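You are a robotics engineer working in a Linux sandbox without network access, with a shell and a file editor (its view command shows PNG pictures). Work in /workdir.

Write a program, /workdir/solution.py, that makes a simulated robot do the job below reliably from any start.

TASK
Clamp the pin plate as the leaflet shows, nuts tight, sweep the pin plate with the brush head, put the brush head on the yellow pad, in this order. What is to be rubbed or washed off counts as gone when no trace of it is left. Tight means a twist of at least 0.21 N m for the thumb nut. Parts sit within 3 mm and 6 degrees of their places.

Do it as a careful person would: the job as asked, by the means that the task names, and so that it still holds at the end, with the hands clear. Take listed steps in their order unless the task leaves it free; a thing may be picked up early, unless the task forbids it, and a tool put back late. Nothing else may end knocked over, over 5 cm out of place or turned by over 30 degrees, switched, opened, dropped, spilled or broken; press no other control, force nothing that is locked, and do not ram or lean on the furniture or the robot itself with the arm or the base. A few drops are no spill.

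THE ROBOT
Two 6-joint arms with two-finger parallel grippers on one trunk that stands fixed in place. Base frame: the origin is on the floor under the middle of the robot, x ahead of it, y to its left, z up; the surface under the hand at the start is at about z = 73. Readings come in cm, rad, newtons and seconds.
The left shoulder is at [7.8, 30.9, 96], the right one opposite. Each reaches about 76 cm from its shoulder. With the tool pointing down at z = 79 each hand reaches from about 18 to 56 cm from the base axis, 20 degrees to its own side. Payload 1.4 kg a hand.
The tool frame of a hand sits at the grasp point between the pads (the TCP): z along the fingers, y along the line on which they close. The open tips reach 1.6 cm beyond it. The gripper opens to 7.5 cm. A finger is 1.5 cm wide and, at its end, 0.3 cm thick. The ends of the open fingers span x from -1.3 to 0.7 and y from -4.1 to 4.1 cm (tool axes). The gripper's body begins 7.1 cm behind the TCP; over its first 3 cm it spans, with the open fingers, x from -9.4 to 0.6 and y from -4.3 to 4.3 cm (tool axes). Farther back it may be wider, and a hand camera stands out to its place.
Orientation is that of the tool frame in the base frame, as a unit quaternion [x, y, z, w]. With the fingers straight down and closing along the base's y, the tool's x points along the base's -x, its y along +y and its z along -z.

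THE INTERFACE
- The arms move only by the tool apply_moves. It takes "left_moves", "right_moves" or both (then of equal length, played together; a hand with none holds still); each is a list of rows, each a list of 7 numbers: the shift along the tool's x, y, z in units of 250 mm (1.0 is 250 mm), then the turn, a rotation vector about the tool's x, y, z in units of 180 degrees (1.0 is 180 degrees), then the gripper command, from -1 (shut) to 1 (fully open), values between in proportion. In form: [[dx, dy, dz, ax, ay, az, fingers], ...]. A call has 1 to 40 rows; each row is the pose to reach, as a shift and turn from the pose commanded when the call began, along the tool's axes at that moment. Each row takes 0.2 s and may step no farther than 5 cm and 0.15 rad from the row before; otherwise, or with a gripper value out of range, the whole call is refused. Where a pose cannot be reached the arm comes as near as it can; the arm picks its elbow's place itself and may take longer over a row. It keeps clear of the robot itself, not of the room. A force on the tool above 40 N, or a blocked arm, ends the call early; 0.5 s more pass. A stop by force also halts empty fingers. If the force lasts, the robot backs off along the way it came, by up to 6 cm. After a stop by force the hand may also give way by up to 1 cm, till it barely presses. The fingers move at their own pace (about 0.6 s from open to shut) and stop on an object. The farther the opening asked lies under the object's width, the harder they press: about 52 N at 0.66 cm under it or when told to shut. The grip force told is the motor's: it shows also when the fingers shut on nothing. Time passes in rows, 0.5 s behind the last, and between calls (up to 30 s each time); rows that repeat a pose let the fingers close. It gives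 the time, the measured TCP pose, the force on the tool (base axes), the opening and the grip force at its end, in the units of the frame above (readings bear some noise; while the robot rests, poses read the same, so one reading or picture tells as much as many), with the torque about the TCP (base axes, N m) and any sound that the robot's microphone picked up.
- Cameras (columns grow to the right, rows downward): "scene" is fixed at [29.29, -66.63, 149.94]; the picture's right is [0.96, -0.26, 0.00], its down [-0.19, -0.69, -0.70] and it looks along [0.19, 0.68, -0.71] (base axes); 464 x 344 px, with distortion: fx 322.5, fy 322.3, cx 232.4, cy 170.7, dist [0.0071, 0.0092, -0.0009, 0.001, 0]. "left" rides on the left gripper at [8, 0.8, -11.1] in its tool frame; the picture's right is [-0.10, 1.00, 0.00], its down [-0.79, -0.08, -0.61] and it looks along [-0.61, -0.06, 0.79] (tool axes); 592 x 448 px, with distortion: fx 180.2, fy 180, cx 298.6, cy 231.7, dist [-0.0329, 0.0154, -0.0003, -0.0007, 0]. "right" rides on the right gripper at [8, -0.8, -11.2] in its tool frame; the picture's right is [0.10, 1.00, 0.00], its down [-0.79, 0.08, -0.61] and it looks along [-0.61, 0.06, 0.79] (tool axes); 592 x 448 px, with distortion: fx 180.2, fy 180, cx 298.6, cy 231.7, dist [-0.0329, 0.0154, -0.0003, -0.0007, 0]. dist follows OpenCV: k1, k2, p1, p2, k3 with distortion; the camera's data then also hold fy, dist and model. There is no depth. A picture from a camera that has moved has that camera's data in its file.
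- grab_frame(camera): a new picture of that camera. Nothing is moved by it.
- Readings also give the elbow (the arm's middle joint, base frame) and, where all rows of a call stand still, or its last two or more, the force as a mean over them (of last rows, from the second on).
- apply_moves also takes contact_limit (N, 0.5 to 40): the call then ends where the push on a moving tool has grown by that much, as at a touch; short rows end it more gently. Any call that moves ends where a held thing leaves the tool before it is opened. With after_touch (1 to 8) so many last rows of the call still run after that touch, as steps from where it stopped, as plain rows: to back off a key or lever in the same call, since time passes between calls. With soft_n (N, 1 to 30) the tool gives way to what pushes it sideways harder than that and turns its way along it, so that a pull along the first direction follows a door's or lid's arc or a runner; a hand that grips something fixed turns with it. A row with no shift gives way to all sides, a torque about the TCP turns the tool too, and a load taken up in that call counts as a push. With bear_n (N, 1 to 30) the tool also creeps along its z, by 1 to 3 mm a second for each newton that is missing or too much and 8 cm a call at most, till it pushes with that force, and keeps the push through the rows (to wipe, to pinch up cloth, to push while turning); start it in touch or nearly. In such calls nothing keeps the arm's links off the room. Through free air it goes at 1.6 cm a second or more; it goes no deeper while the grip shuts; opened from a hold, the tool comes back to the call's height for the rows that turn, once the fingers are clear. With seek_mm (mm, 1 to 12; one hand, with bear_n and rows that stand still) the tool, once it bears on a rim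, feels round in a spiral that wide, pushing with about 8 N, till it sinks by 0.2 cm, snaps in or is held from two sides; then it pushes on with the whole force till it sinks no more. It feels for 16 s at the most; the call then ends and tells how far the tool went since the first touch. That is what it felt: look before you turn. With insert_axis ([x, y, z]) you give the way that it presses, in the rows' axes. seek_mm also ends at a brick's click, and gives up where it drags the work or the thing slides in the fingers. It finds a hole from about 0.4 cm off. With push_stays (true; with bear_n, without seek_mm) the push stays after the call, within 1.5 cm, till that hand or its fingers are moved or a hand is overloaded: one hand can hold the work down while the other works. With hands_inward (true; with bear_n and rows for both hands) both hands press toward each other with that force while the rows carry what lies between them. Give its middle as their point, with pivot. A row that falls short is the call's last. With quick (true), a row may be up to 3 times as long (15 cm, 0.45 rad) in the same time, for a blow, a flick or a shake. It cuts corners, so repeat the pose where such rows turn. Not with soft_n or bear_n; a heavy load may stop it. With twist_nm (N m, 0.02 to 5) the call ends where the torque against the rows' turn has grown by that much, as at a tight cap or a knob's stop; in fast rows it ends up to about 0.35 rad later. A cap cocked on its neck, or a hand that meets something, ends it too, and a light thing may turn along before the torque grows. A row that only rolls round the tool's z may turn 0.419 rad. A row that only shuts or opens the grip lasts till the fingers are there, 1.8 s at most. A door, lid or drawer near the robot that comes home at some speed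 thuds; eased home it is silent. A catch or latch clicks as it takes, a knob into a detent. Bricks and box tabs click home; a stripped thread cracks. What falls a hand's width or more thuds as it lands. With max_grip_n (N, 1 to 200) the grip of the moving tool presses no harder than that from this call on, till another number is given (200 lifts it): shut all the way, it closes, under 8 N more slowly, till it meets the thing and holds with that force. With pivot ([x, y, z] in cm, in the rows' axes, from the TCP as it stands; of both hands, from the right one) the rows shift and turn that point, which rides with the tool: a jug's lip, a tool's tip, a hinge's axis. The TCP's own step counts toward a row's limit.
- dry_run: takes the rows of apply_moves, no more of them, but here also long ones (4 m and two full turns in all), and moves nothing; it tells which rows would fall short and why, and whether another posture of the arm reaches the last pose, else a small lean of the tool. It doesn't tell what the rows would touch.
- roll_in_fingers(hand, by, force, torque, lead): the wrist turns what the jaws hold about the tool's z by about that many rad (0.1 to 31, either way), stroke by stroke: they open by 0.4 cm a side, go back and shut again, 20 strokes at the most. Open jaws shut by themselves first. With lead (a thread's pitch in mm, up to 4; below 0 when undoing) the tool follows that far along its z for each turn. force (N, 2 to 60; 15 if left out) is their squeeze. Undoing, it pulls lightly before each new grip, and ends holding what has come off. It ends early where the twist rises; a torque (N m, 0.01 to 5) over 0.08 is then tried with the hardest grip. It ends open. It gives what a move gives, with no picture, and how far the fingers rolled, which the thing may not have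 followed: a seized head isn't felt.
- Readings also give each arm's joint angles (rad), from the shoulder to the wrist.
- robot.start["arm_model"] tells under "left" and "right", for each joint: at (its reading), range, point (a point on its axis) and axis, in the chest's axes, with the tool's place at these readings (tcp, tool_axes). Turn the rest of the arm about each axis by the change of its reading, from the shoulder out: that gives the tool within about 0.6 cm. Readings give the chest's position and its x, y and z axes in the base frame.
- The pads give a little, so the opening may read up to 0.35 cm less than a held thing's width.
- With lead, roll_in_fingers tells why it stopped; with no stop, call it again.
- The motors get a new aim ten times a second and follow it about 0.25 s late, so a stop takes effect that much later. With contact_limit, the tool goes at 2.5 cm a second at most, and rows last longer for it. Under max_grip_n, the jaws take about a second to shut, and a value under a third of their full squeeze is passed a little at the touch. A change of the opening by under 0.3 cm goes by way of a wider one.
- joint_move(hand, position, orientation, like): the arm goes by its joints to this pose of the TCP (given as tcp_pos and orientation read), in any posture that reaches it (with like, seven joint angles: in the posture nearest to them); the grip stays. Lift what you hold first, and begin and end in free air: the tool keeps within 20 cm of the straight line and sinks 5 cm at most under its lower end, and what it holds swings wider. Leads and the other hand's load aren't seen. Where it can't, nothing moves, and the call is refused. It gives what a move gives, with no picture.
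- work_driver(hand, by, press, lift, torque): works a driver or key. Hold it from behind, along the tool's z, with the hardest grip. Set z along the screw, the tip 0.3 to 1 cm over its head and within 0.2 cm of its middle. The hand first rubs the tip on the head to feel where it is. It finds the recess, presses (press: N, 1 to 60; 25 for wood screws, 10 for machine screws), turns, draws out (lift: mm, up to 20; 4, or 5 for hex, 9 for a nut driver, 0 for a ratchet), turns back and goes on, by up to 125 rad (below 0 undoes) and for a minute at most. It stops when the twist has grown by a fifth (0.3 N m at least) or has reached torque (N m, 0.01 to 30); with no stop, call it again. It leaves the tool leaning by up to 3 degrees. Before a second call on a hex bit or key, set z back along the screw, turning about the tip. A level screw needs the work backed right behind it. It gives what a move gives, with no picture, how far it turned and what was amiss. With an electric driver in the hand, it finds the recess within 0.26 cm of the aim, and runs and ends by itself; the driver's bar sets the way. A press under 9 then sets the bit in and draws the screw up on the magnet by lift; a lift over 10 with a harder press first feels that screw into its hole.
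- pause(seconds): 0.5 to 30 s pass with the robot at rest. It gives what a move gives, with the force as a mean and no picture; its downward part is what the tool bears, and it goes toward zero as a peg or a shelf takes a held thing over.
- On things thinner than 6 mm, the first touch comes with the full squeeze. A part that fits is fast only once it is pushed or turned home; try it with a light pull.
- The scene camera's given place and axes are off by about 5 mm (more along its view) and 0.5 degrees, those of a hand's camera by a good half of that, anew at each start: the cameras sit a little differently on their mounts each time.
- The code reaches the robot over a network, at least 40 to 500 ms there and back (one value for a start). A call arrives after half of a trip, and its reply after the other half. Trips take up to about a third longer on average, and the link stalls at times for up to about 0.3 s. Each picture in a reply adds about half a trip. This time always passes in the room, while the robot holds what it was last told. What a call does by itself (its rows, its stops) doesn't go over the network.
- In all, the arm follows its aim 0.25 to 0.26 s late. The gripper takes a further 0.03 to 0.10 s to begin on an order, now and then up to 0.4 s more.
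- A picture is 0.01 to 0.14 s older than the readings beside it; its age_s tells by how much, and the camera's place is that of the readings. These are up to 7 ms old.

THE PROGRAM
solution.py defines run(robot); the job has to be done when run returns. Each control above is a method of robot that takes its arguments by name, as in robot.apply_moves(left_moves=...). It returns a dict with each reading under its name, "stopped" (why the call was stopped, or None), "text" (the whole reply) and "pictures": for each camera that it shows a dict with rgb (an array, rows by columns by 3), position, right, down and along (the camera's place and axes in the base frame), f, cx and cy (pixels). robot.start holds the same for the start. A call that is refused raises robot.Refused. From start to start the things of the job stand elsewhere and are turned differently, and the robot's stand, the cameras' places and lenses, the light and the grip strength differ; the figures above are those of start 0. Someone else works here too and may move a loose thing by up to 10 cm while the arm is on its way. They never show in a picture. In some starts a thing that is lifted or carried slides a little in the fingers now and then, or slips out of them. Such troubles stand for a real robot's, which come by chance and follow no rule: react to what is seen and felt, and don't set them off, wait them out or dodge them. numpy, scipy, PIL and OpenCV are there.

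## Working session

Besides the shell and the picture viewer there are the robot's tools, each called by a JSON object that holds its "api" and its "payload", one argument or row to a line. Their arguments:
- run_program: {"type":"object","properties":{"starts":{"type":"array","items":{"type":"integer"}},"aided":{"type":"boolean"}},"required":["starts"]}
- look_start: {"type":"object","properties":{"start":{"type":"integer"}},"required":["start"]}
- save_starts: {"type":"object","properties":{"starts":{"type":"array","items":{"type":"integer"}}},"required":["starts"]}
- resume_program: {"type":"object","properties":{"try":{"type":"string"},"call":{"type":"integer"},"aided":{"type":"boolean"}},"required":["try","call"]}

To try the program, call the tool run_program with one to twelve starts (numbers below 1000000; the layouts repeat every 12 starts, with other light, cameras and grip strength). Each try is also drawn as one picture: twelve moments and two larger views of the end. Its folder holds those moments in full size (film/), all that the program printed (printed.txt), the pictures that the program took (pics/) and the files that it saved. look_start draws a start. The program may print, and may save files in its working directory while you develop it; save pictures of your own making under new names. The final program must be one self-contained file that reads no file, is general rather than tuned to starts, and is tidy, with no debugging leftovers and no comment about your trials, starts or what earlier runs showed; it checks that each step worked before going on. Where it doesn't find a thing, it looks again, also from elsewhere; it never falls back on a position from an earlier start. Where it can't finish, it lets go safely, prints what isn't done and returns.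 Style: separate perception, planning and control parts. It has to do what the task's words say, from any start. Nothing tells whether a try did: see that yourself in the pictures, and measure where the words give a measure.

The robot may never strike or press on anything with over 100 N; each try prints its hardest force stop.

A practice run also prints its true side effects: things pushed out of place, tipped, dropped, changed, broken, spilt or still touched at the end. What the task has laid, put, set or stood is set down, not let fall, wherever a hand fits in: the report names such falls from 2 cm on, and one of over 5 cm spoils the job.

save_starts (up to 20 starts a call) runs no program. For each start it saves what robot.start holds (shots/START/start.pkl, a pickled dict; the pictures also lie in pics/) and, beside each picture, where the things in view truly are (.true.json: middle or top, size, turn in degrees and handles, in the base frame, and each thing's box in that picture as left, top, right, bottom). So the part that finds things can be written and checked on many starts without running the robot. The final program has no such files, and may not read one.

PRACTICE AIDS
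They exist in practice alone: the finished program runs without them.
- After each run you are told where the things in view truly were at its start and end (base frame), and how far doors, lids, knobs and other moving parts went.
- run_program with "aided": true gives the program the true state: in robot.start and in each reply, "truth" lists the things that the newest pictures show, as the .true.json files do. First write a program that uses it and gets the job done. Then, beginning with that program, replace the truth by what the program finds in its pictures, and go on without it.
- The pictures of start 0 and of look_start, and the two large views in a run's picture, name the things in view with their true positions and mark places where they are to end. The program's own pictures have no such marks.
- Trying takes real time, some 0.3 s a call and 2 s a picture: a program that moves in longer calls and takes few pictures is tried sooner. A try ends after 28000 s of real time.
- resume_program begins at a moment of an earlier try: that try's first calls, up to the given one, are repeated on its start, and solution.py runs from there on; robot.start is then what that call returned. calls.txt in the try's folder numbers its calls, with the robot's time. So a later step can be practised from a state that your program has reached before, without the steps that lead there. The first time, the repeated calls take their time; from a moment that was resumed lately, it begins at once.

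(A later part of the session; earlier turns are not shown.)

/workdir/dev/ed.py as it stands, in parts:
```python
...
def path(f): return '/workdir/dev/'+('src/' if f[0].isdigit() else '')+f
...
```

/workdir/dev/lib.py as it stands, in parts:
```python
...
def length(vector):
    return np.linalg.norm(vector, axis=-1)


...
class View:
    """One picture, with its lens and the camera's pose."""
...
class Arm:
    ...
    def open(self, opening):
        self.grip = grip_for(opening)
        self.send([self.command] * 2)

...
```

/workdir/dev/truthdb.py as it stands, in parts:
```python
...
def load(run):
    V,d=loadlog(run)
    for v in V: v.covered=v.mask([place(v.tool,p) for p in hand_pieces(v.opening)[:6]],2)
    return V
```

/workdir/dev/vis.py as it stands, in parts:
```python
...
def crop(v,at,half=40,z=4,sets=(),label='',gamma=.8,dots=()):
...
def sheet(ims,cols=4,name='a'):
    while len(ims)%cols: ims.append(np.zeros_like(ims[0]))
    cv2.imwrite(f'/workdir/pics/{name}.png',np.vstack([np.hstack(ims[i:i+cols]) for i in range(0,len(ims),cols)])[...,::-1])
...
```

{"api": "run_program", "payload": {
  "starts": [120,121,122,123,125,126,127,128,130,131],
  "aided": false
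}}

```text
start 120: the program ran to its end; ended at 1470 s after 790 calls; force stops 0; side effects: none; picture: runs/038_start120/film.png
truly, at the start (base frame, cm): locating pin middle [58.3, 30.7, 75.6], turned 150.0 degrees; locating pin middle [52.3, 35.0, 75.6], turned 34.0 degrees; rest button middle [27.8, 19.7, 74.2], turned -18.0 degrees; rest button middle [64.1, 13.7, 74.2], turned 35.0 degrees; stop pin middle [52.8, 44.5, 74.9], turned -1.0 degrees; stop pin middle [64.7, 2.2, 74.9], turned 43.0 degrees; pin plate middle [56.5, -24.8, 74.7], turned -90.0 degrees; heel post middle [61.8, -11.2, 75.5], turned 66.0 degrees; buffer sleeve middle [49.0, -30.0, 75.1], turned -90.0 degrees; strap clamp middle [43.1, -20.4, 74.4], turned 90.0 degrees; thick washer middle [37.4, -19.0, 74.8], turned -90.0 degrees; heel post middle [66.0, -2.2, 75.5], turned 174.0 degrees; buffer sleeve middle [54.2, -37.5, 75.1], turned -123.0 degrees; strap clamp middle [66.4, -22.4, 73.6], turned 81.0 degrees; thick washer middle [37.4, -24.5, 74.8], turned -90.0 degrees; thumb nut middle [37.4, -30.0, 74.6], turned -90.0 degrees
truly, at the end (base frame, cm): stop pin middle [51.2, 4.8, 77.5], turned -47.0 degrees; stop pin middle [51.2, -0.8, 77.5], turned 46.0 degrees; pin plate middle [47.3, 2.1, 78.9], turned -90.0 degrees; heel post middle [47.3, -11.4, 78.1], turned 136.0 degrees; buffer sleeve middle [47.3, -8.1, 78.1], turned -9.0 degrees; strap clamp middle [47.2, -8.8, 80.4], turned -90.0 degrees; heel post middle [47.3, 15.5, 78.1], turned -134.0 degrees; strap clamp middle [47.4, 12.8, 80.4], turned 90.0 degrees; thick washer middle [47.3, -8.1, 81.2], turned -136.0 degrees; thumb nut middle [47.3, -8.2, 82.3], turned -89.0 degrees; thumb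 nut middle [47.3, 12.2, 82.3], turned -77.0 degrees; brush head middle [56.1, 36.4, 78.3], turned 1.0 degrees; yellow pad top [56.3, 36.5, 73.8], turned -90.0 degrees; lens case middle [44.1, -54.7, 74.5], turned -90.0 degrees
Done: the plate is clamped and swept, and the brush head is on the pad.

start 121: the program ran to its end; ended at 1898 s after 826 calls; force stops 0; side effects: none; picture: runs/038_start121/film.png
truly, at the start (base frame, cm): locating pin middle [55.9, 36.9, 75.6], turned -157.0 degrees; locating pin middle [59.8, 28.4, 75.6], turned -164.0 degrees; rest button middle [51.2, 38.4, 75.0], turned -34.0 degrees; rest button middle [50.0, 34.6, 75.0], turned 38.0 degrees; stop pin middle [41.2, 47.6, 73.9], turned 2.0 degrees; stop pin middle [59.6, 24.1, 75.7], turned 114.0 degrees; pin plate middle [56.5, -24.8, 74.7], turned -90.0 degrees; heel post middle [64.8, -13.2, 75.5], turned 8.0 degrees; buffer sleeve middle [64.7, -5.2, 74.3], turned -165.0 degrees; strap clamp middle [43.1, -20.4, 74.4], turned 90.0 degrees; thick washer middle [37.4, -19.0, 74.8], turned -90.0 degrees; heel post middle [49.0, -24.0, 76.4], turned -90.0 degrees; buffer sleeve middle [56.3, -41.5, 73.8], turned -177.0 degrees; strap clamp middle [66.7, -25.4, 73.6], turned 75.0 degrees; thick washer middle [37.4, -24.5, 74.8], turned -90.0 degrees; thumb nut middle [37.4, -30.0, 74.6], turned -90.0 degrees
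truly, at the end (base frame, cm): stop pin middle [51.2, -0.8, 77.5], turned -138.0 degrees; stop pin middle [51.2, 4.8, 77.5], turned 77.0 degrees; pin plate middle [47.4, 2.1, 78.9], turned -90.0 degrees; strap clamp middle [47.2, -8.8, 80.4], turned -90.0 degrees; thick washer middle [47.3, -8.2, 81.2], turned -82.0 degrees; heel post middle [47.3, -11.4, 78.1], turned 0.0 degrees; buffer sleeve middle [47.4, -8.2, 78.1], turned 37.0 degrees; strap clamp middle [47.3, 12.9, 80.4], turned 90.0 degrees; thumb nut middle [47.3, -8.2, 82.3], turned -97.0 degrees; thumb nut middle [47.3, 12.2, 82.3], turned -75.0 degrees; brush head middle [56.5, 36.4, 78.3], turned -89.0 degrees; yellow pad top [56.3, 36.5, 73.8], turned -90.0 degrees; lens case middle [44.1, -54.7, 74.5], turned -90.0 degrees
Setback: something has moved.
Done: the plate is clamped and swept, and the brush head is on the pad.

start 122: the program ran to its end; ended at 1539 s after 812 calls; force stops 0; side effects: none; picture: runs/038_start122/film.png
truly, at the start (base frame, cm): locating pin middle [49.9, 42.9, 75.6], turned -118.0 degrees; locating pin middle [54.2, 50.3, 74.8], turned 153.0 degrees; rest button middle [46.7, 42.9, 75.0], turned -138.0 degrees; rest button middle [49.8, 28.1, 75.0], turned 3.0 degrees; stop pin middle [66.6, 25.4, 74.9], turned 108.0 degrees; stop pin middle [38.8, 41.5, 75.7], turned 159.0 degrees; pin plate middle [56.5, -24.8, 74.7], turned -90.0 degrees; heel post middle [58.3, 1.2, 76.3], turned -6.0 degrees; buffer sleeve middle [50.4, -33.9, 74.6], turned 136.0 degrees; strap clamp middle [43.1, -20.4, 74.4], turned 90.0 degrees; thick washer middle [37.4, -19.0, 74.8], turned -90.0 degrees; heel post middle [51.4, -30.1, 74.9], turned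 -171.0 degrees; buffer sleeve middle [65.3, -16.3, 74.3], turned -54.0 degrees; strap clamp middle [43.1, -33.1, 74.4], turned -90.0 degrees; thick washer middle [37.4, -24.5, 74.8], turned -90.0 degrees; thumb nut middle [37.4, -30.0, 74.6], turned -90.0 degrees
truly, at the end (base frame, cm): stop pin middle [51.2, -0.8, 77.5], turned 88.0 degrees; stop pin middle [51.2, 4.8, 77.5], turned 108.0 degrees; pin plate middle [47.3, 2.0, 78.9], turned -91.0 degrees; heel post middle [47.3, -11.4, 78.1], turned 49.0 degrees; buffer sleeve middle [47.4, -8.2, 78.1], turned 172.0 degrees; strap clamp middle [47.3, 12.7, 80.4], turned 91.0 degrees; strap clamp middle [47.3, -8.8, 80.4], turned -89.0 degrees; thick washer middle [47.2, -8.1, 81.2], turned -90.0 degrees; thumb nut middle [47.3, 12.2, 82.3], turned -84.0 degrees; thumb nut middle [47.3, -8.2, 82.3], turned -125.0 degrees; brush head middle [56.6, 36.4, 78.3], turned 105.0 degrees; yellow pad top [56.3, 36.5, 73.8], turned -90.0 degrees; lens case middle [44.1, -54.7, 74.5], turned -90.0 degrees
Setback: the heel post lies otherwise than it seemed.
Done: the plate is clamped and swept, and the brush head is on the pad.

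start 123: the program ran to its end; ended at 1777 s after 828 calls; force stops 0; side effects: none; picture: runs/038_start123/film.png
truly, at the start (base frame, cm): locating pin middle [54.0, 32.9, 75.6], turned 38.0 degrees; locating pin middle [58.5, 31.7, 75.6], turned -172.0 degrees; rest button middle [44.3, 42.4, 74.2], turned -36.0 degrees; rest button middle [66.3, 17.7, 73.7], turned -81.0 degrees; stop pin middle [50.7, 21.3, 75.7], turned -61.0 degrees; stop pin middle [57.4, 28.2, 75.7], turned -147.0 degrees; pin plate middle [56.5, -29.8, 74.7], turned -90.0 degrees; heel post middle [58.3, -14.6, 76.3], turned 126.0 degrees; buffer sleeve middle [49.0, -35.0, 75.1], turned -90.0 degrees; strap clamp middle [43.1, -25.4, 74.4], turned 90.0 degrees; thick washer middle [37.4, -24.0, 74.8], turned -90.0 degrees; heel post middle [63.5, -14.6, 75.5], turned 65.0 degrees; buffer sleeve middle [66.2, -27.2, 74.3], turned -147.0 degrees; strap clamp middle [50.0, -41.7, 74.4], turned 72.0 degrees; thick washer middle [37.4, -29.5, 74.8], turned -90.0 degrees; thumb nut middle [37.4, -35.0, 74.6], turned -90.0 degrees
truly, at the end (base frame, cm): locating pin middle [45.8, 2.9, 77.4], turned 14.0 degrees; stop pin middle [51.2, -0.2, 77.5], turned -87.0 degrees; stop pin middle [51.2, -5.8, 77.5], turned 176.0 degrees; pin plate middle [47.3, -2.9, 78.9], turned 90.0 degrees; heel post middle [47.2, -16.4, 78.1], turned -168.0 degrees; buffer sleeve middle [47.3, -13.1, 78.1], turned -15.0 degrees; strap clamp middle [47.3, 7.9, 80.4], turned 91.0 degrees; thick washer middle [47.3, 7.3, 81.2], turned -57.0 degrees; heel post middle [47.3, 10.4, 78.1], turned 117.0 degrees; strap clamp middle [47.4, -13.7, 80.4], turned -90.0 degrees; thick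 washer middle [47.3, -13.1, 81.2], turned -75.0 degrees; thumb nut middle [47.3, 7.2, 82.3], turned -89.0 degrees; thumb nut middle [47.3, -13.2, 82.3], turned -93.0 degrees; brush head middle [56.1, 31.7, 78.3], turned 0.0 degrees; yellow pad top [56.3, 31.5, 73.8], turned -90.0 degrees; lens case middle [44.1, -59.7, 74.5], turned -90.0 degrees
Done: the plate is clamped and swept, and the brush head is on the pad.

start 125: the program ran to its end; ended at 1633 s after 869 calls; force stops 0; side effects: none; picture: runs/038_start125/film.png
truly, at the start (base frame, cm): locating pin middle [52.2, 29.3, 74.5], turned 93.0 degrees; locating pin middle [48.5, 20.4, 75.6], turned -111.0 degrees; rest button middle [65.0, 19.9, 74.2], turned -45.0 degrees; rest button middle [59.1, 15.7, 75.0], turned 88.0 degrees; stop pin middle [59.3, 7.0, 75.7], turned -1.0 degrees; stop pin middle [64.8, 5.4, 74.9], turned -14.0 degrees; pin plate middle [56.5, -24.8, 74.7], turned -90.0 degrees; heel post middle [49.0, -19.0, 76.4], turned -90.0 degrees; buffer sleeve middle [47.7, -32.6, 75.1], turned -132.0 degrees; strap clamp middle [43.1, -20.4, 74.4], turned 90.0 degrees; thick washer middle [37.4, -19.0, 74.8], turned -90.0 degrees; heel post middle [50.0, -29.2, 74.9], turned 177.0 degrees; buffer sleeve middle [58.3, -35.3, 75.1], turned 13.0 degrees; strap clamp middle [64.0, -34.2, 73.6], turned -93.0 degrees; thick washer middle [37.4, -24.5, 74.8], turned -90.0 degrees; thumb nut middle [37.4, -30.0, 74.6], turned -90.0 degrees
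truly, at the end (base frame, cm): stop pin middle [51.2, -0.8, 77.5], turned 19.0 degrees; stop pin middle [51.2, 4.8, 77.5], turned -31.0 degrees; pin plate middle [47.3, 2.1, 78.9], turned -90.0 degrees; heel post middle [47.3, -11.4, 78.1], turned -15.0 degrees; buffer sleeve middle [47.3, -8.1, 78.1], turned -58.0 degrees; strap clamp middle [47.3, -8.7, 80.4], turned -90.0 degrees; strap clamp middle [47.4, 12.9, 80.4], turned 90.0 degrees; thick washer middle [47.2, -8.2, 81.2], turned -30.0 degrees; thumb nut middle [47.3, 12.2, 82.3], turned -91.0 degrees; thumb nut middle [47.3, -8.2, 82.3], turned -83.0 degrees; brush head middle [56.3, 36.3, 78.3], turned 105.0 degrees; yellow pad top [56.3, 36.5, 73.8], turned -90.0 degrees; lens case middle [44.1, -54.7, 74.5], turned -90.0 degrees
Setback: the locating pin is not between the fingers.
Done: the plate is clamped and swept, and the brush head is on the pad.

start 126: the program ran to its end; ended at 1515 s after 854 calls; force stops 0; side effects: none; picture: runs/038_start126/film.png
truly, at the start (base frame, cm): locating pin middle [45.0, 36.4, 75.6], turned 109.0 degrees; locating pin middle [55.2, 44.5, 74.8], turned -80.0 degrees; rest button middle [58.0, 34.6, 75.0], turned -71.0 degrees; rest button middle [32.6, 40.0, 74.2], turned 106.0 degrees; stop pin middle [64.5, 24.1, 74.0], turned 89.0 degrees; stop pin middle [53.2, 19.4, 75.7], turned -59.0 degrees; pin plate middle [56.5, -29.8, 74.7], turned -90.0 degrees; heel post middle [66.3, -26.1, 75.5], turned -35.0 degrees; buffer sleeve middle [65.0, -20.6, 74.3], turned -16.0 degrees; strap clamp middle [43.1, -25.4, 74.4], turned 90.0 degrees; thick washer middle [37.4, -24.0, 74.8], turned -90.0 degrees; heel post middle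 [59.1, -15.8, 76.3], turned 167.0 degrees; buffer sleeve middle [64.5, -15.3, 74.3], turned -78.0 degrees; strap clamp middle [50.8, -44.7, 74.4], turned 160.0 degrees; thick washer middle [37.4, -29.5, 74.8], turned -90.0 degrees; thumb nut middle [37.4, -35.0, 74.6], turned -90.0 degrees
truly, at the end (base frame, cm): stop pin middle [51.2, -5.8, 77.5], turned 2.0 degrees; stop pin middle [51.2, -0.2, 77.5], turned -82.0 degrees; pin plate middle [47.4, -3.0, 78.9], turned -90.0 degrees; heel post middle [47.4, 10.4, 78.1], turned 51.0 degrees; strap clamp middle [47.2, -13.7, 80.4], turned -90.0 degrees; heel post middle [47.3, -16.4, 78.1], turned -128.0 degrees; buffer sleeve middle [47.4, -13.2, 78.1], turned -24.0 degrees; strap clamp middle [47.4, 7.7, 80.4], turned 90.0 degrees; thick washer middle [47.3, -13.1, 81.2], turned -61.0 degrees; thumb nut middle [47.3, -13.2, 82.3], turned -86.0 degrees; thumb nut middle [47.3, 7.2, 82.3], turned 39.0 degrees; brush head middle [56.2, 31.3, 78.3], turned 72.0 degrees; yellow pad top [56.3, 31.5, 73.8], turned -90.0 degrees; lens case middle [44.1, -59.7, 74.5], turned -90.0 degrees
Setback: the left hand was stopped on its way.
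Setback: the locating pin slipped out of the fingers.
Setback: the thick washer lies otherwise than it seemed.
Done: the plate is clamped and swept, and the brush head is on the pad.

start 127: the program ran to its end; ended at 1799 s after 804 calls; force stops 0; side effects: none; picture: runs/038_start127/film.png
truly, at the start (base frame, cm): locating pin middle [27.6, -3.4, 74.8], turned -57.0 degrees; locating pin middle [49.7, 37.7, 75.6], turned -53.0 degrees; rest button middle [49.6, 32.0, 75.0], turned 121.0 degrees; rest button middle [59.2, 21.8, 75.0], turned 62.0 degrees; stop pin middle [41.8, 38.6, 75.7], turned -14.0 degrees; stop pin middle [55.2, 32.6, 75.7], turned 143.0 degrees; pin plate middle [56.5, -29.8, 74.7], turned -90.0 degrees; heel post middle [66.1, -16.4, 75.5], turned -165.0 degrees; buffer sleeve middle [50.4, -31.7, 75.1], turned -113.0 degrees; strap clamp middle [43.1, -25.4, 74.4], turned 90.0 degrees; thick washer middle [37.4, -24.0, 74.8], turned -90.0 degrees; heel post middle [60.1, -6.1, 76.3], turned -129.0 degrees; buffer sleeve middle [63.0, -27.7, 74.3], turned -151.0 degrees; strap clamp middle [61.3, -16.3, 74.2], turned 90.0 degrees; thick washer middle [37.4, -29.5, 74.8], turned -90.0 degrees; thumb nut middle [37.4, -35.0, 74.6], turned -90.0 degrees
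truly, at the end (base frame, cm): locating pin middle [45.8, 2.8, 77.4], turned -75.0 degrees; stop pin middle [51.2, -5.8, 77.5], turned -76.0 degrees; stop pin middle [51.2, -0.2, 77.5], turned 111.0 degrees; pin plate middle [47.4, -3.0, 78.9], turned -90.0 degrees; heel post middle [47.3, 10.4, 78.1], turned -103.0 degrees; buffer sleeve middle [47.3, -13.1, 78.1], turned 31.0 degrees; strap clamp middle [47.3, -13.7, 80.4], turned -90.0 degrees; thick washer middle [47.3, 7.2, 81.2], turned -68.0 degrees; heel post middle [47.3, -16.4, 78.1], turned -61.0 degrees; buffer sleeve middle [47.3, 7.3, 78.1], turned -77.0 degrees; strap clamp middle [47.4, 7.8, 80.4], turned 90.0 degrees; thick washer middle [47.3, -13.1, 81.2], turned -59.0 degrees; thumb nut middle [47.3, -13.2, 82.3], turned -96.0 degrees; thumb nut middle [47.3, 7.2, 82.3], turned -131.0 degrees; brush head middle [56.3, 31.4, 78.3], turned 0.0 degrees; yellow pad top [56.3, 31.5, 73.8], turned -90.0 degrees
Setback: the right hand was stopped on its way.
Setback: the thumb nut slipped out of the fingers.
Done: the plate is clamped and swept, and the brush head is on the pad.

start 128: the program ran to its end; ended at 1584 s after 837 calls; force stops 0; side effects: none; picture: runs/038_start128/film.png
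truly, at the start (base frame, cm): locating pin middle [50.4, 23.5, 75.6], turned 93.0 degrees; locating pin middle [64.1, 21.7, 74.8], turned 158.0 degrees; rest button middle [66.0, 7.7, 74.2], turned 122.0 degrees; rest button middle [56.7, 21.8, 75.0], turned 47.0 degrees; stop pin middle [58.5, 3.3, 75.7], turned 155.0 degrees; stop pin middle [46.7, 32.8, 75.7], turned -11.0 degrees; pin plate middle [56.5, -34.8, 74.7], turned -90.0 degrees; heel post middle [64.7, -9.2, 75.5], turned -46.0 degrees; buffer sleeve middle [49.0, -37.7, 75.1], turned -145.0 degrees; strap clamp middle [43.1, -30.4, 74.4], turned 90.0 degrees; thick washer middle [37.4, -29.0, 74.8], turned -90.0 degrees; heel post middle [65.2, -35.9, 75.5], turned 55.0 degrees; buffer sleeve middle [65.6, -24.9, 74.3], turned -111.0 degrees; strap clamp middle [43.1, -43.1, 74.4], turned -90.0 degrees; thick washer middle [37.4, -34.5, 74.8], turned -90.0 degrees; thumb nut middle [37.4, -40.0, 74.6], turned -90.0 degrees
truly, at the end (base frame, cm): locating pin middle [45.8, -2.2, 77.4], turned -34.0 degrees; stop pin middle [51.2, -10.8, 77.5], turned 133.0 degrees; stop pin middle [51.2, -5.2, 77.5], turned -66.0 degrees; pin plate middle [47.3, -8.0, 78.9], turned 90.0 degrees; heel post middle [47.3, -21.4, 78.1], turned 71.0 degrees; buffer sleeve middle [47.4, -18.2, 78.1], turned -8.0 degrees; strap clamp middle [47.2, -18.7, 80.4], turned -90.0 degrees; thick washer middle [47.4, 2.2, 81.2], turned -45.0 degrees; heel post middle [47.3, 5.4, 78.1], turned 148.0 degrees; strap clamp middle [47.4, 2.8, 80.4], turned 90.0 degrees; thick washer middle [47.3, -18.2, 81.2], turned -74.0 degrees; thumb nut middle [47.3, -18.2, 82.3], turned -90.0 degrees; thumb nut middle [47.3, 2.2, 82.3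], turned 144.0 degrees; brush head middle [56.3, 26.4, 78.3], turned -179.0 degrees; yellow pad top [56.3, 26.5, 73.8], turned -90.0 degrees; lens case middle [44.1, -64.7, 74.5], turned -90.0 degrees
Setback: the right hand was stopped on its way.
Setback: the heel post slipped out of the fingers.
Done: the plate is clamped and swept, and the brush head is on the pad.

start 130: the program ran to its end; ended at 1602 s after 772 calls; force stops 0; side effects: none; picture: runs/038_start130/film.png
truly, at the start (base frame, cm): locating pin middle [54.5, 24.5, 75.6], turned -85.0 degrees; locating pin middle [50.3, 30.7, 75.6], turned 149.0 degrees; rest button middle [62.6, 26.0, 74.2], turned 120.0 degrees; rest button middle [51.3, 42.0, 75.0], turned 167.0 degrees; stop pin middle [44.6, 42.4, 75.7], turned -132.0 degrees; stop pin middle [52.8, 35.1, 75.7], turned 123.0 degrees; pin plate middle [56.5, -24.8, 74.7], turned -90.0 degrees; heel post middle [61.7, -0.7, 75.5], turned 88.0 degrees; buffer sleeve middle [48.1, -33.0, 75.1], turned -24.0 degrees; strap clamp middle [43.1, -20.4, 74.4], turned 90.0 degrees; thick washer middle [37.4, -19.0, 74.8], turned -90.0 degrees; heel post middle [48.7, -29.0, 74.9], turned -3.0 degrees; buffer sleeve middle [60.1, -36.2, 75.1], turned 126.0 degrees; strap clamp middle [43.1, -33.1, 74.4], turned -90.0 degrees; thick washer middle [37.4, -24.5, 74.8], turned -90.0 degrees; thumb nut middle [37.4, -30.0, 74.6], turned -90.0 degrees
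truly, at the end (base frame, cm): stop pin middle [51.2, 4.8, 77.5], turned -177.0 degrees; stop pin middle [51.2, -0.8, 77.5], turned 85.0 degrees; pin plate middle [47.3, 2.1, 78.9], turned -90.0 degrees; heel post middle [47.3, -11.4, 78.1], turned 102.0 degrees; buffer sleeve middle [47.4, -8.1, 78.1], turned 58.0 degrees; strap clamp middle [47.4, 12.9, 80.4], turned 91.0 degrees; thick washer middle [47.3, -8.2, 81.2], turned -69.0 degrees; strap clamp middle [47.3, -8.7, 80.4], turned -90.0 degrees; thumb nut middle [47.3, -8.2, 82.3], turned -99.0 degrees; brush head middle [56.2, 36.4, 78.3], turned 1.0 degrees; lens case middle [44.1, -54.7, 74.5], turned -90.0 degrees
Setback: something has moved.
Setback: the rest button lies otherwise than it seemed.
Done: the plate is clamped and swept, and the brush head is on the pad.

start 131: the program ran to its end; ended at 1663 s after 806 calls; force stops 0; side effects: none; picture: runs/038_start131/film.png
truly, at the start (base frame, cm): locating pin middle [52.5, 35.7, 74.5], turned -93.0 degrees; locating pin middle [59.6, 10.8, 75.6], turned -42.0 degrees; rest button middle [64.4, 31.7, 74.2], turned -87.0 degrees; rest button middle [54.0, 47.3, 74.2], turned -105.0 degrees; stop pin middle [41.1, 43.7, 75.7], turned -16.0 degrees; stop pin middle [51.3, 31.3, 75.7], turned -18.0 degrees; pin plate middle [56.5, -24.8, 74.7], turned -90.0 degrees; heel post middle [65.4, 5.3, 75.5], turned 86.0 degrees; buffer sleeve middle [66.0, -14.0, 74.3], turned -103.0 degrees; strap clamp middle [43.1, -20.4, 74.4], turned 90.0 degrees; thick washer middle [37.4, -19.0, 74.8], turned -90.0 degrees; heel post middle [66.1, -26.7, 75.5], turned 124.0 degrees; buffer sleeve middle [54.3, -37.7, 75.1],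 turned 66.0 degrees; strap clamp middle [43.1, -33.1, 74.4], turned -90.0 degrees; thick washer middle [37.4, -24.5, 74.8], turned -90.0 degrees; thumb nut middle [37.4, -30.0, 74.6], turned -90.0 degrees
truly, at the end (base frame, cm): locating pin middle [45.9, 7.8, 77.4], turned -42.0 degrees; stop pin middle [51.2, -0.8, 77.5], turned -65.0 degrees; stop pin middle [51.3, 4.8, 77.5], turned -46.0 degrees; pin plate middle [47.4, 2.1, 78.9], turned -90.0 degrees; heel post middle [47.4, 15.4, 78.1], turned 57.0 degrees; buffer sleeve middle [47.4, 12.3, 78.1], turned -63.0 degrees; strap clamp middle [47.4, 12.8, 80.4], turned 91.0 degrees; thick washer middle [47.3, 12.2, 81.2], turned -55.0 degrees; heel post middle [47.3, -11.4, 78.1], turned -163.0 degrees; buffer sleeve middle [47.4, -8.2, 78.1], turned 155.0 degrees; strap clamp middle [47.2, -8.8, 80.4], turned -89.0 degrees; thick washer middle [47.2, -8.1, 81.2], turned -105.0 degrees; thumb nut middle [47.3, 12.2, 82.3], turned -84.0 degrees; thumb nut middle [47.3, -8.2, 82.3], turned -82.0 degrees; brush head middle [56.4, 36.4, 78.3], turned 177.0 degrees; yellow pad top [56.3, 36.5, 73.8], turned -90.0 degrees
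Setback: something has moved.
Done: the plate is clamped and swept, and the brush head is on the pad.
```

```bash
cd /workdir/dev; ls /workdir/runs/038_start120/pics | tail -6; cat $(ls /workdir/runs/038_start120/pics/*.json | tail -1) | head -c 600; echo; ls /workdir/runs/038_start120/ /workdir/runs/038_start120/film; cmp ../solution.py final_a.py && cmp ../solution.py ../runs/038_start120/solution.py && echo identical
```

```text
842_left.json
842_left.png
844_left.json
844_left.png
845_left.json
845_left.png
{"position": [47.38, 23.68, 95.75], "right": [-0.7852, 0.6187, 0.0281], "down": [0.4532, 0.5431, 0.7069], "along": [0.4221, 0.5677, -0.7067], "f": 180.2, "cx": 298.6, "cy": 231.7, "fy": 180.0, "dist": [-0.0329, 0.0154, -0.0003, -0.0007, 0], "model": "radial", "age_s": 0.048}
/workdir/runs/038_start120/:
calls.txt
film
film.png
pics
printed.txt
solution.py

/workdir/runs/038_start120/film:
00_0s.png
01_44s.png
02_116s.png
03_171s.png
04_245s.png
05_342s.png
06_480s.png
07_671s.png
08_930s.png
09_1092s.png
10_1282s.png
11_1470s.png
identical
```

View /workdir/runs/038_start130/film.png

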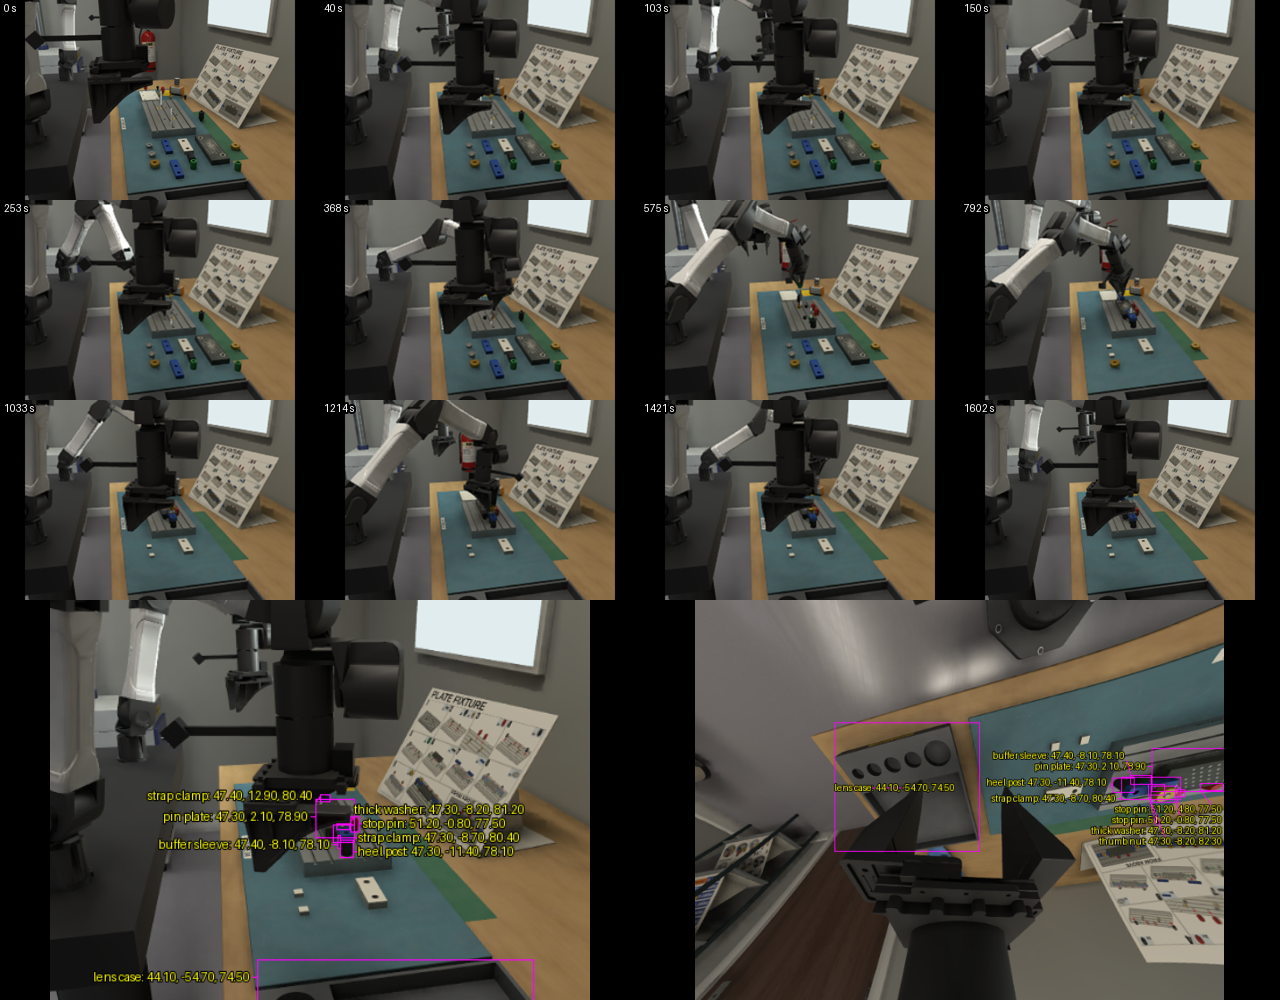

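```bash
cd /workdir/dev; cat > t4.py <<'EOF'
from vis import *
import json,os
SH={3:-5,6:-5,7:-5,8:-10}
ims=[]
for s in (120,121,122,123,125,126,127,128,130,131):
    F=sorted(glob.glob(f'/workdir/runs/038_start{s}/pics/*.json'),key=lambda f:int(os.path.basename(f).split('_')[0]))[-70:]
    looks=[]
    for f in F:
        d=json.load(open(f))
        if looks and length(np.subtract(d['position'],looks[-1][1]['position']))<.15: looks.pop()
        looks.append((f,d))
    P=np.array([d['position'] for _,d in looks])
    k=max(i for i in range(6,len(P)) if all(length(P[i]-P[j]).min()<1.3 for j in [list(range(i-4,i-1))]) and (length(P[:i]-P[i])<1.3).sum()>=3)
    same=[j for j in range(k+1) if length(P[j]-P[k])<1.3]
    print(s,len(same),[os.path.basename(looks[j][0])[:-5] for j in same])
    for j,lab in((same[0],'before'),(k,'after')):
        f,d=looks[j];d['rgb']=cv2.imread(f[:-5]+'.png')[...,::-1].copy();v=View(d);v.raw=d['rgb']
        ims.append(crop(v,(47.3,2+SH.get(s%12,0),79.8),half=128,z=1.5 if 0 else 2,label=f'{s} {lab}',gamma=.7))
ims=[cv2.resize(i,(400,400),interpolation=cv2.INTER_AREA) for i in ims]
sheet(ims[:12],4,'a');sheet(ims[12:],4,'b')
EOF
OMP_NUM_THREADS=1 python t4.py
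```

```text
120 4 ['775_left', '793_left', '809_left', '826_left']
121 4 ['829_left', '845_left', '862_left', '878_left']
122 4 ['808_left', '825_left', '841_left', '858_left']
123 4 ['829_left', '845_left', '862_left', '879_left']
125 4 ['866_left', '883_left', '899_left', '915_left']
126 7 ['714_right', '722_right', '729_right', '744_right', '751_right', '792_right', '799_right']
127 4 ['806_left', '823_left', '839_left', '856_left']
128 4 ['835_left', '851_left', '868_left', '884_left']
130 4 ['759_left', '780_left', '797_left', '813_left']
131 4 ['799_left', '821_left', '838_left', '854_left']
```

View /workdir/pics/a.png

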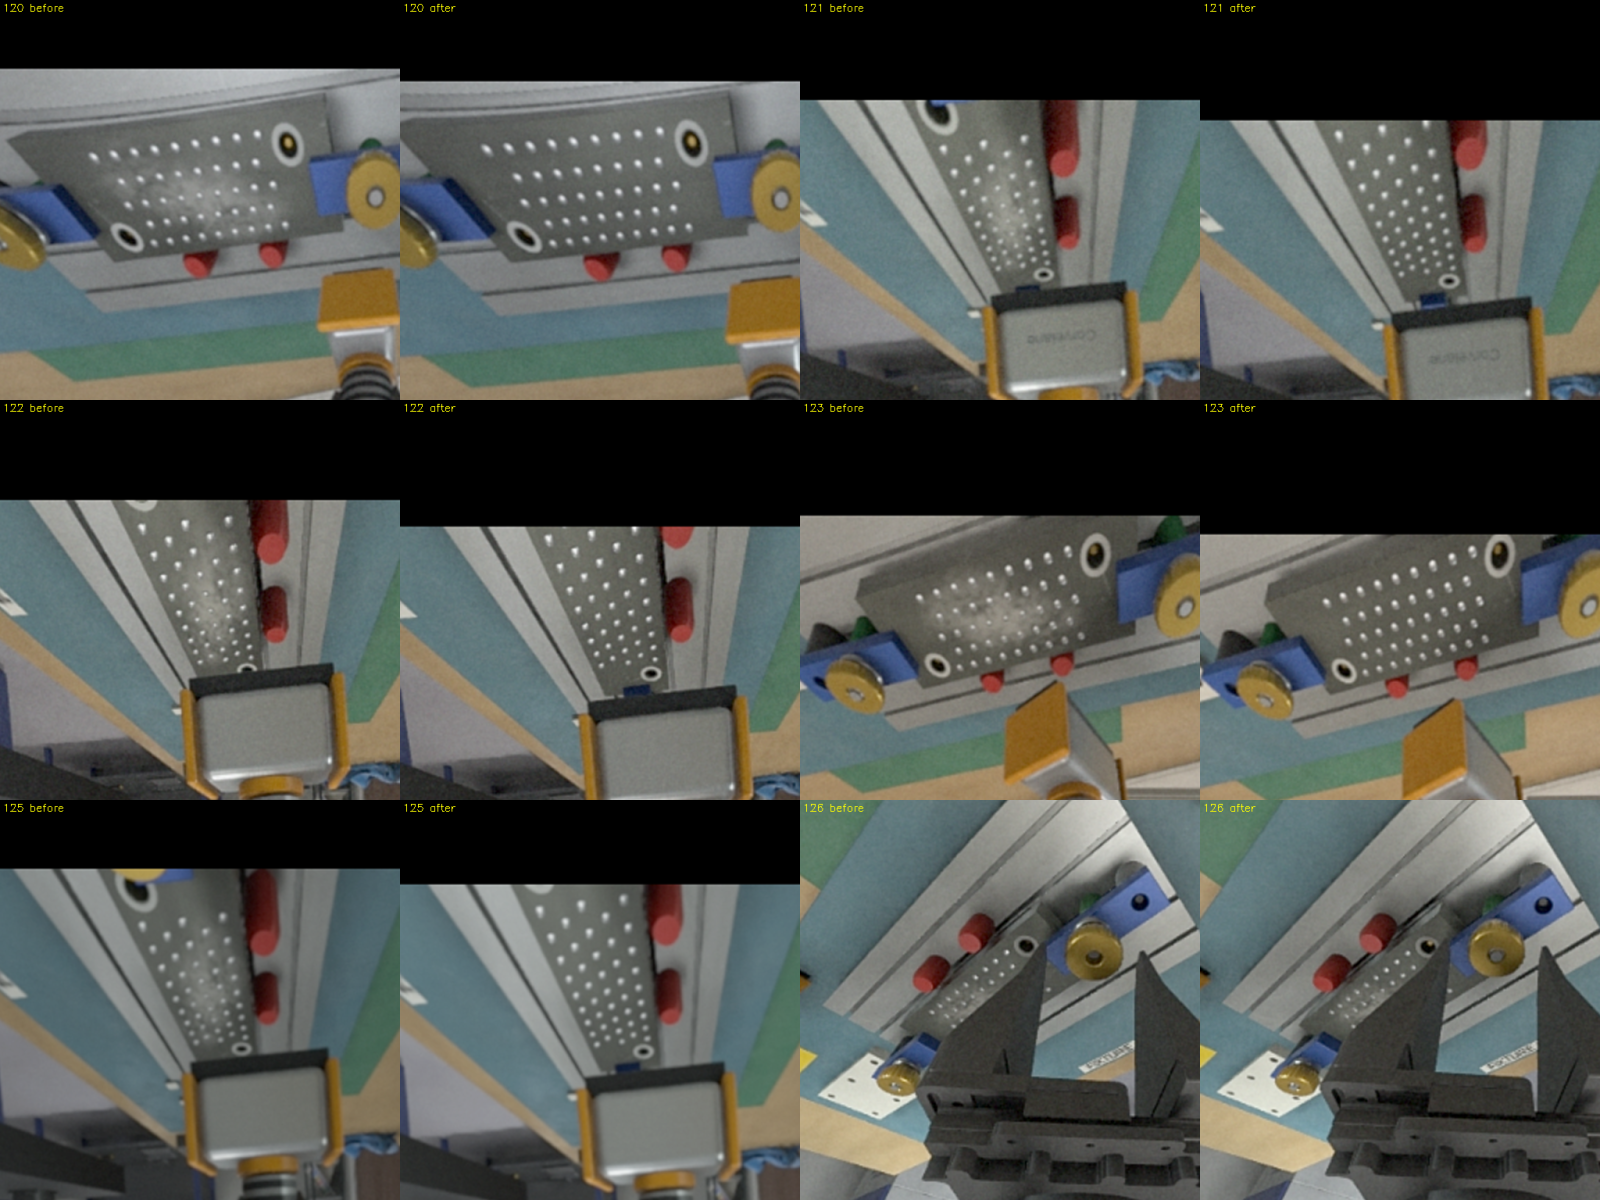

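View /workdir/pics/b.png

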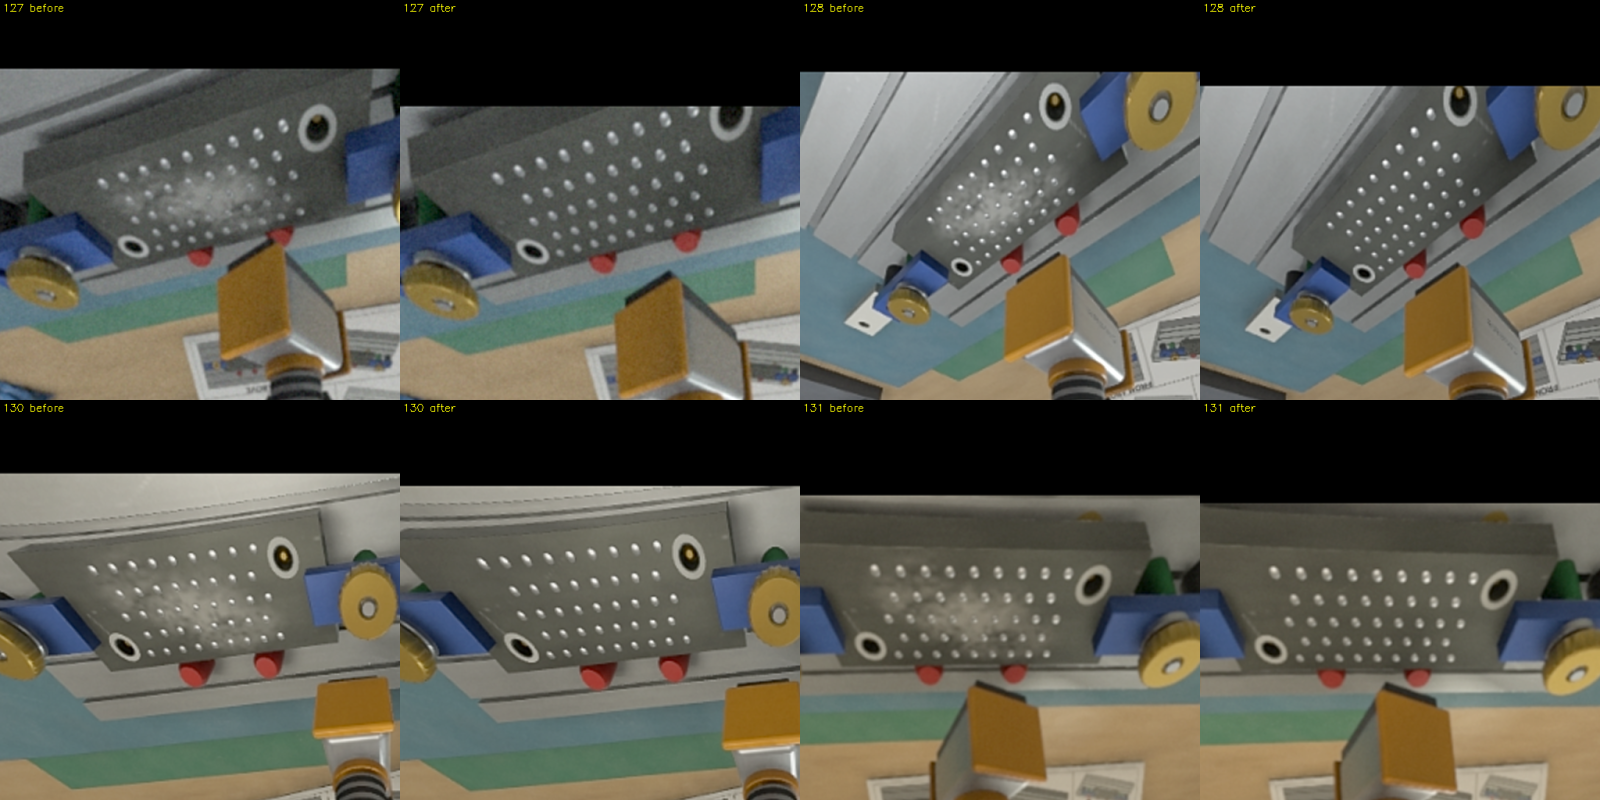

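```bash
cd /workdir/dev; cat > t5.py <<'EOF'
from vis import *
import json,os
def load(f):
    d=json.load(open(f));d['rgb']=cv2.imread(f[:-5]+'.png')[...,::-1].copy();v=View(d);v.raw=d['rgb'];return v
ims=[]
for n in ('775','793','809','826'):
    ims.append(crop(load(f'/workdir/runs/038_start120/pics/{n}_left.json'),(47.3,2,79.8),half=100,z=2,label='120 '+n,gamma=.7))
F=sorted(glob.glob('/workdir/runs/038_start126/pics/*.json'),key=lambda f:int(os.path.basename(f).split('_')[0]))
F=[f for f in F if int(os.path.basename(f).split('_')[0])>820];looks=[]
for f in F:
    p=json.load(open(f))['position']
    if looks and length(np.subtract(p,looks[-1][1]))<.15: looks.pop()
    looks.append((f,p))
print([(os.path.basename(f)[:-5],np.round(p).tolist()) for f,p in looks])
for f,p in looks[-12:]:
    v=load(f);im=cv2.resize(v.raw[:,72:520],(400,400),interpolation=cv2.INTER_AREA);im=(255*(im/255.)**.7).astype(np.uint8);cv2.putText(im,'126 '+os.path.basename(f)[:-5],(4,14),0,.45,(255,255,0));ims.append(im)
sheet(ims,4)
EOF
OMP_NUM_THREADS=1 python t5.py
```

```text
[('832_left', [48.0, 12.0, 91.0]), ('837_left', [48.0, 11.0, 87.0]), ('842_left', [36.0, 2.0, 98.0]), ('845_left', [42.0, 8.0, 95.0]), ('858_left', [36.0, 2.0, 99.0]), ('862_left', [42.0, 8.0, 95.0]), ('866_right', [35.0, -24.0, 95.0]), ('881_left', [36.0, 2.0, 99.0]), ('884_left', [42.0, 8.0, 96.0]), ('897_left', [37.0, 2.0, 100.0]), ('902_left', [45.0, 28.0, 90.0]), ('911_left', [45.0, 28.0, 92.0])]
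```

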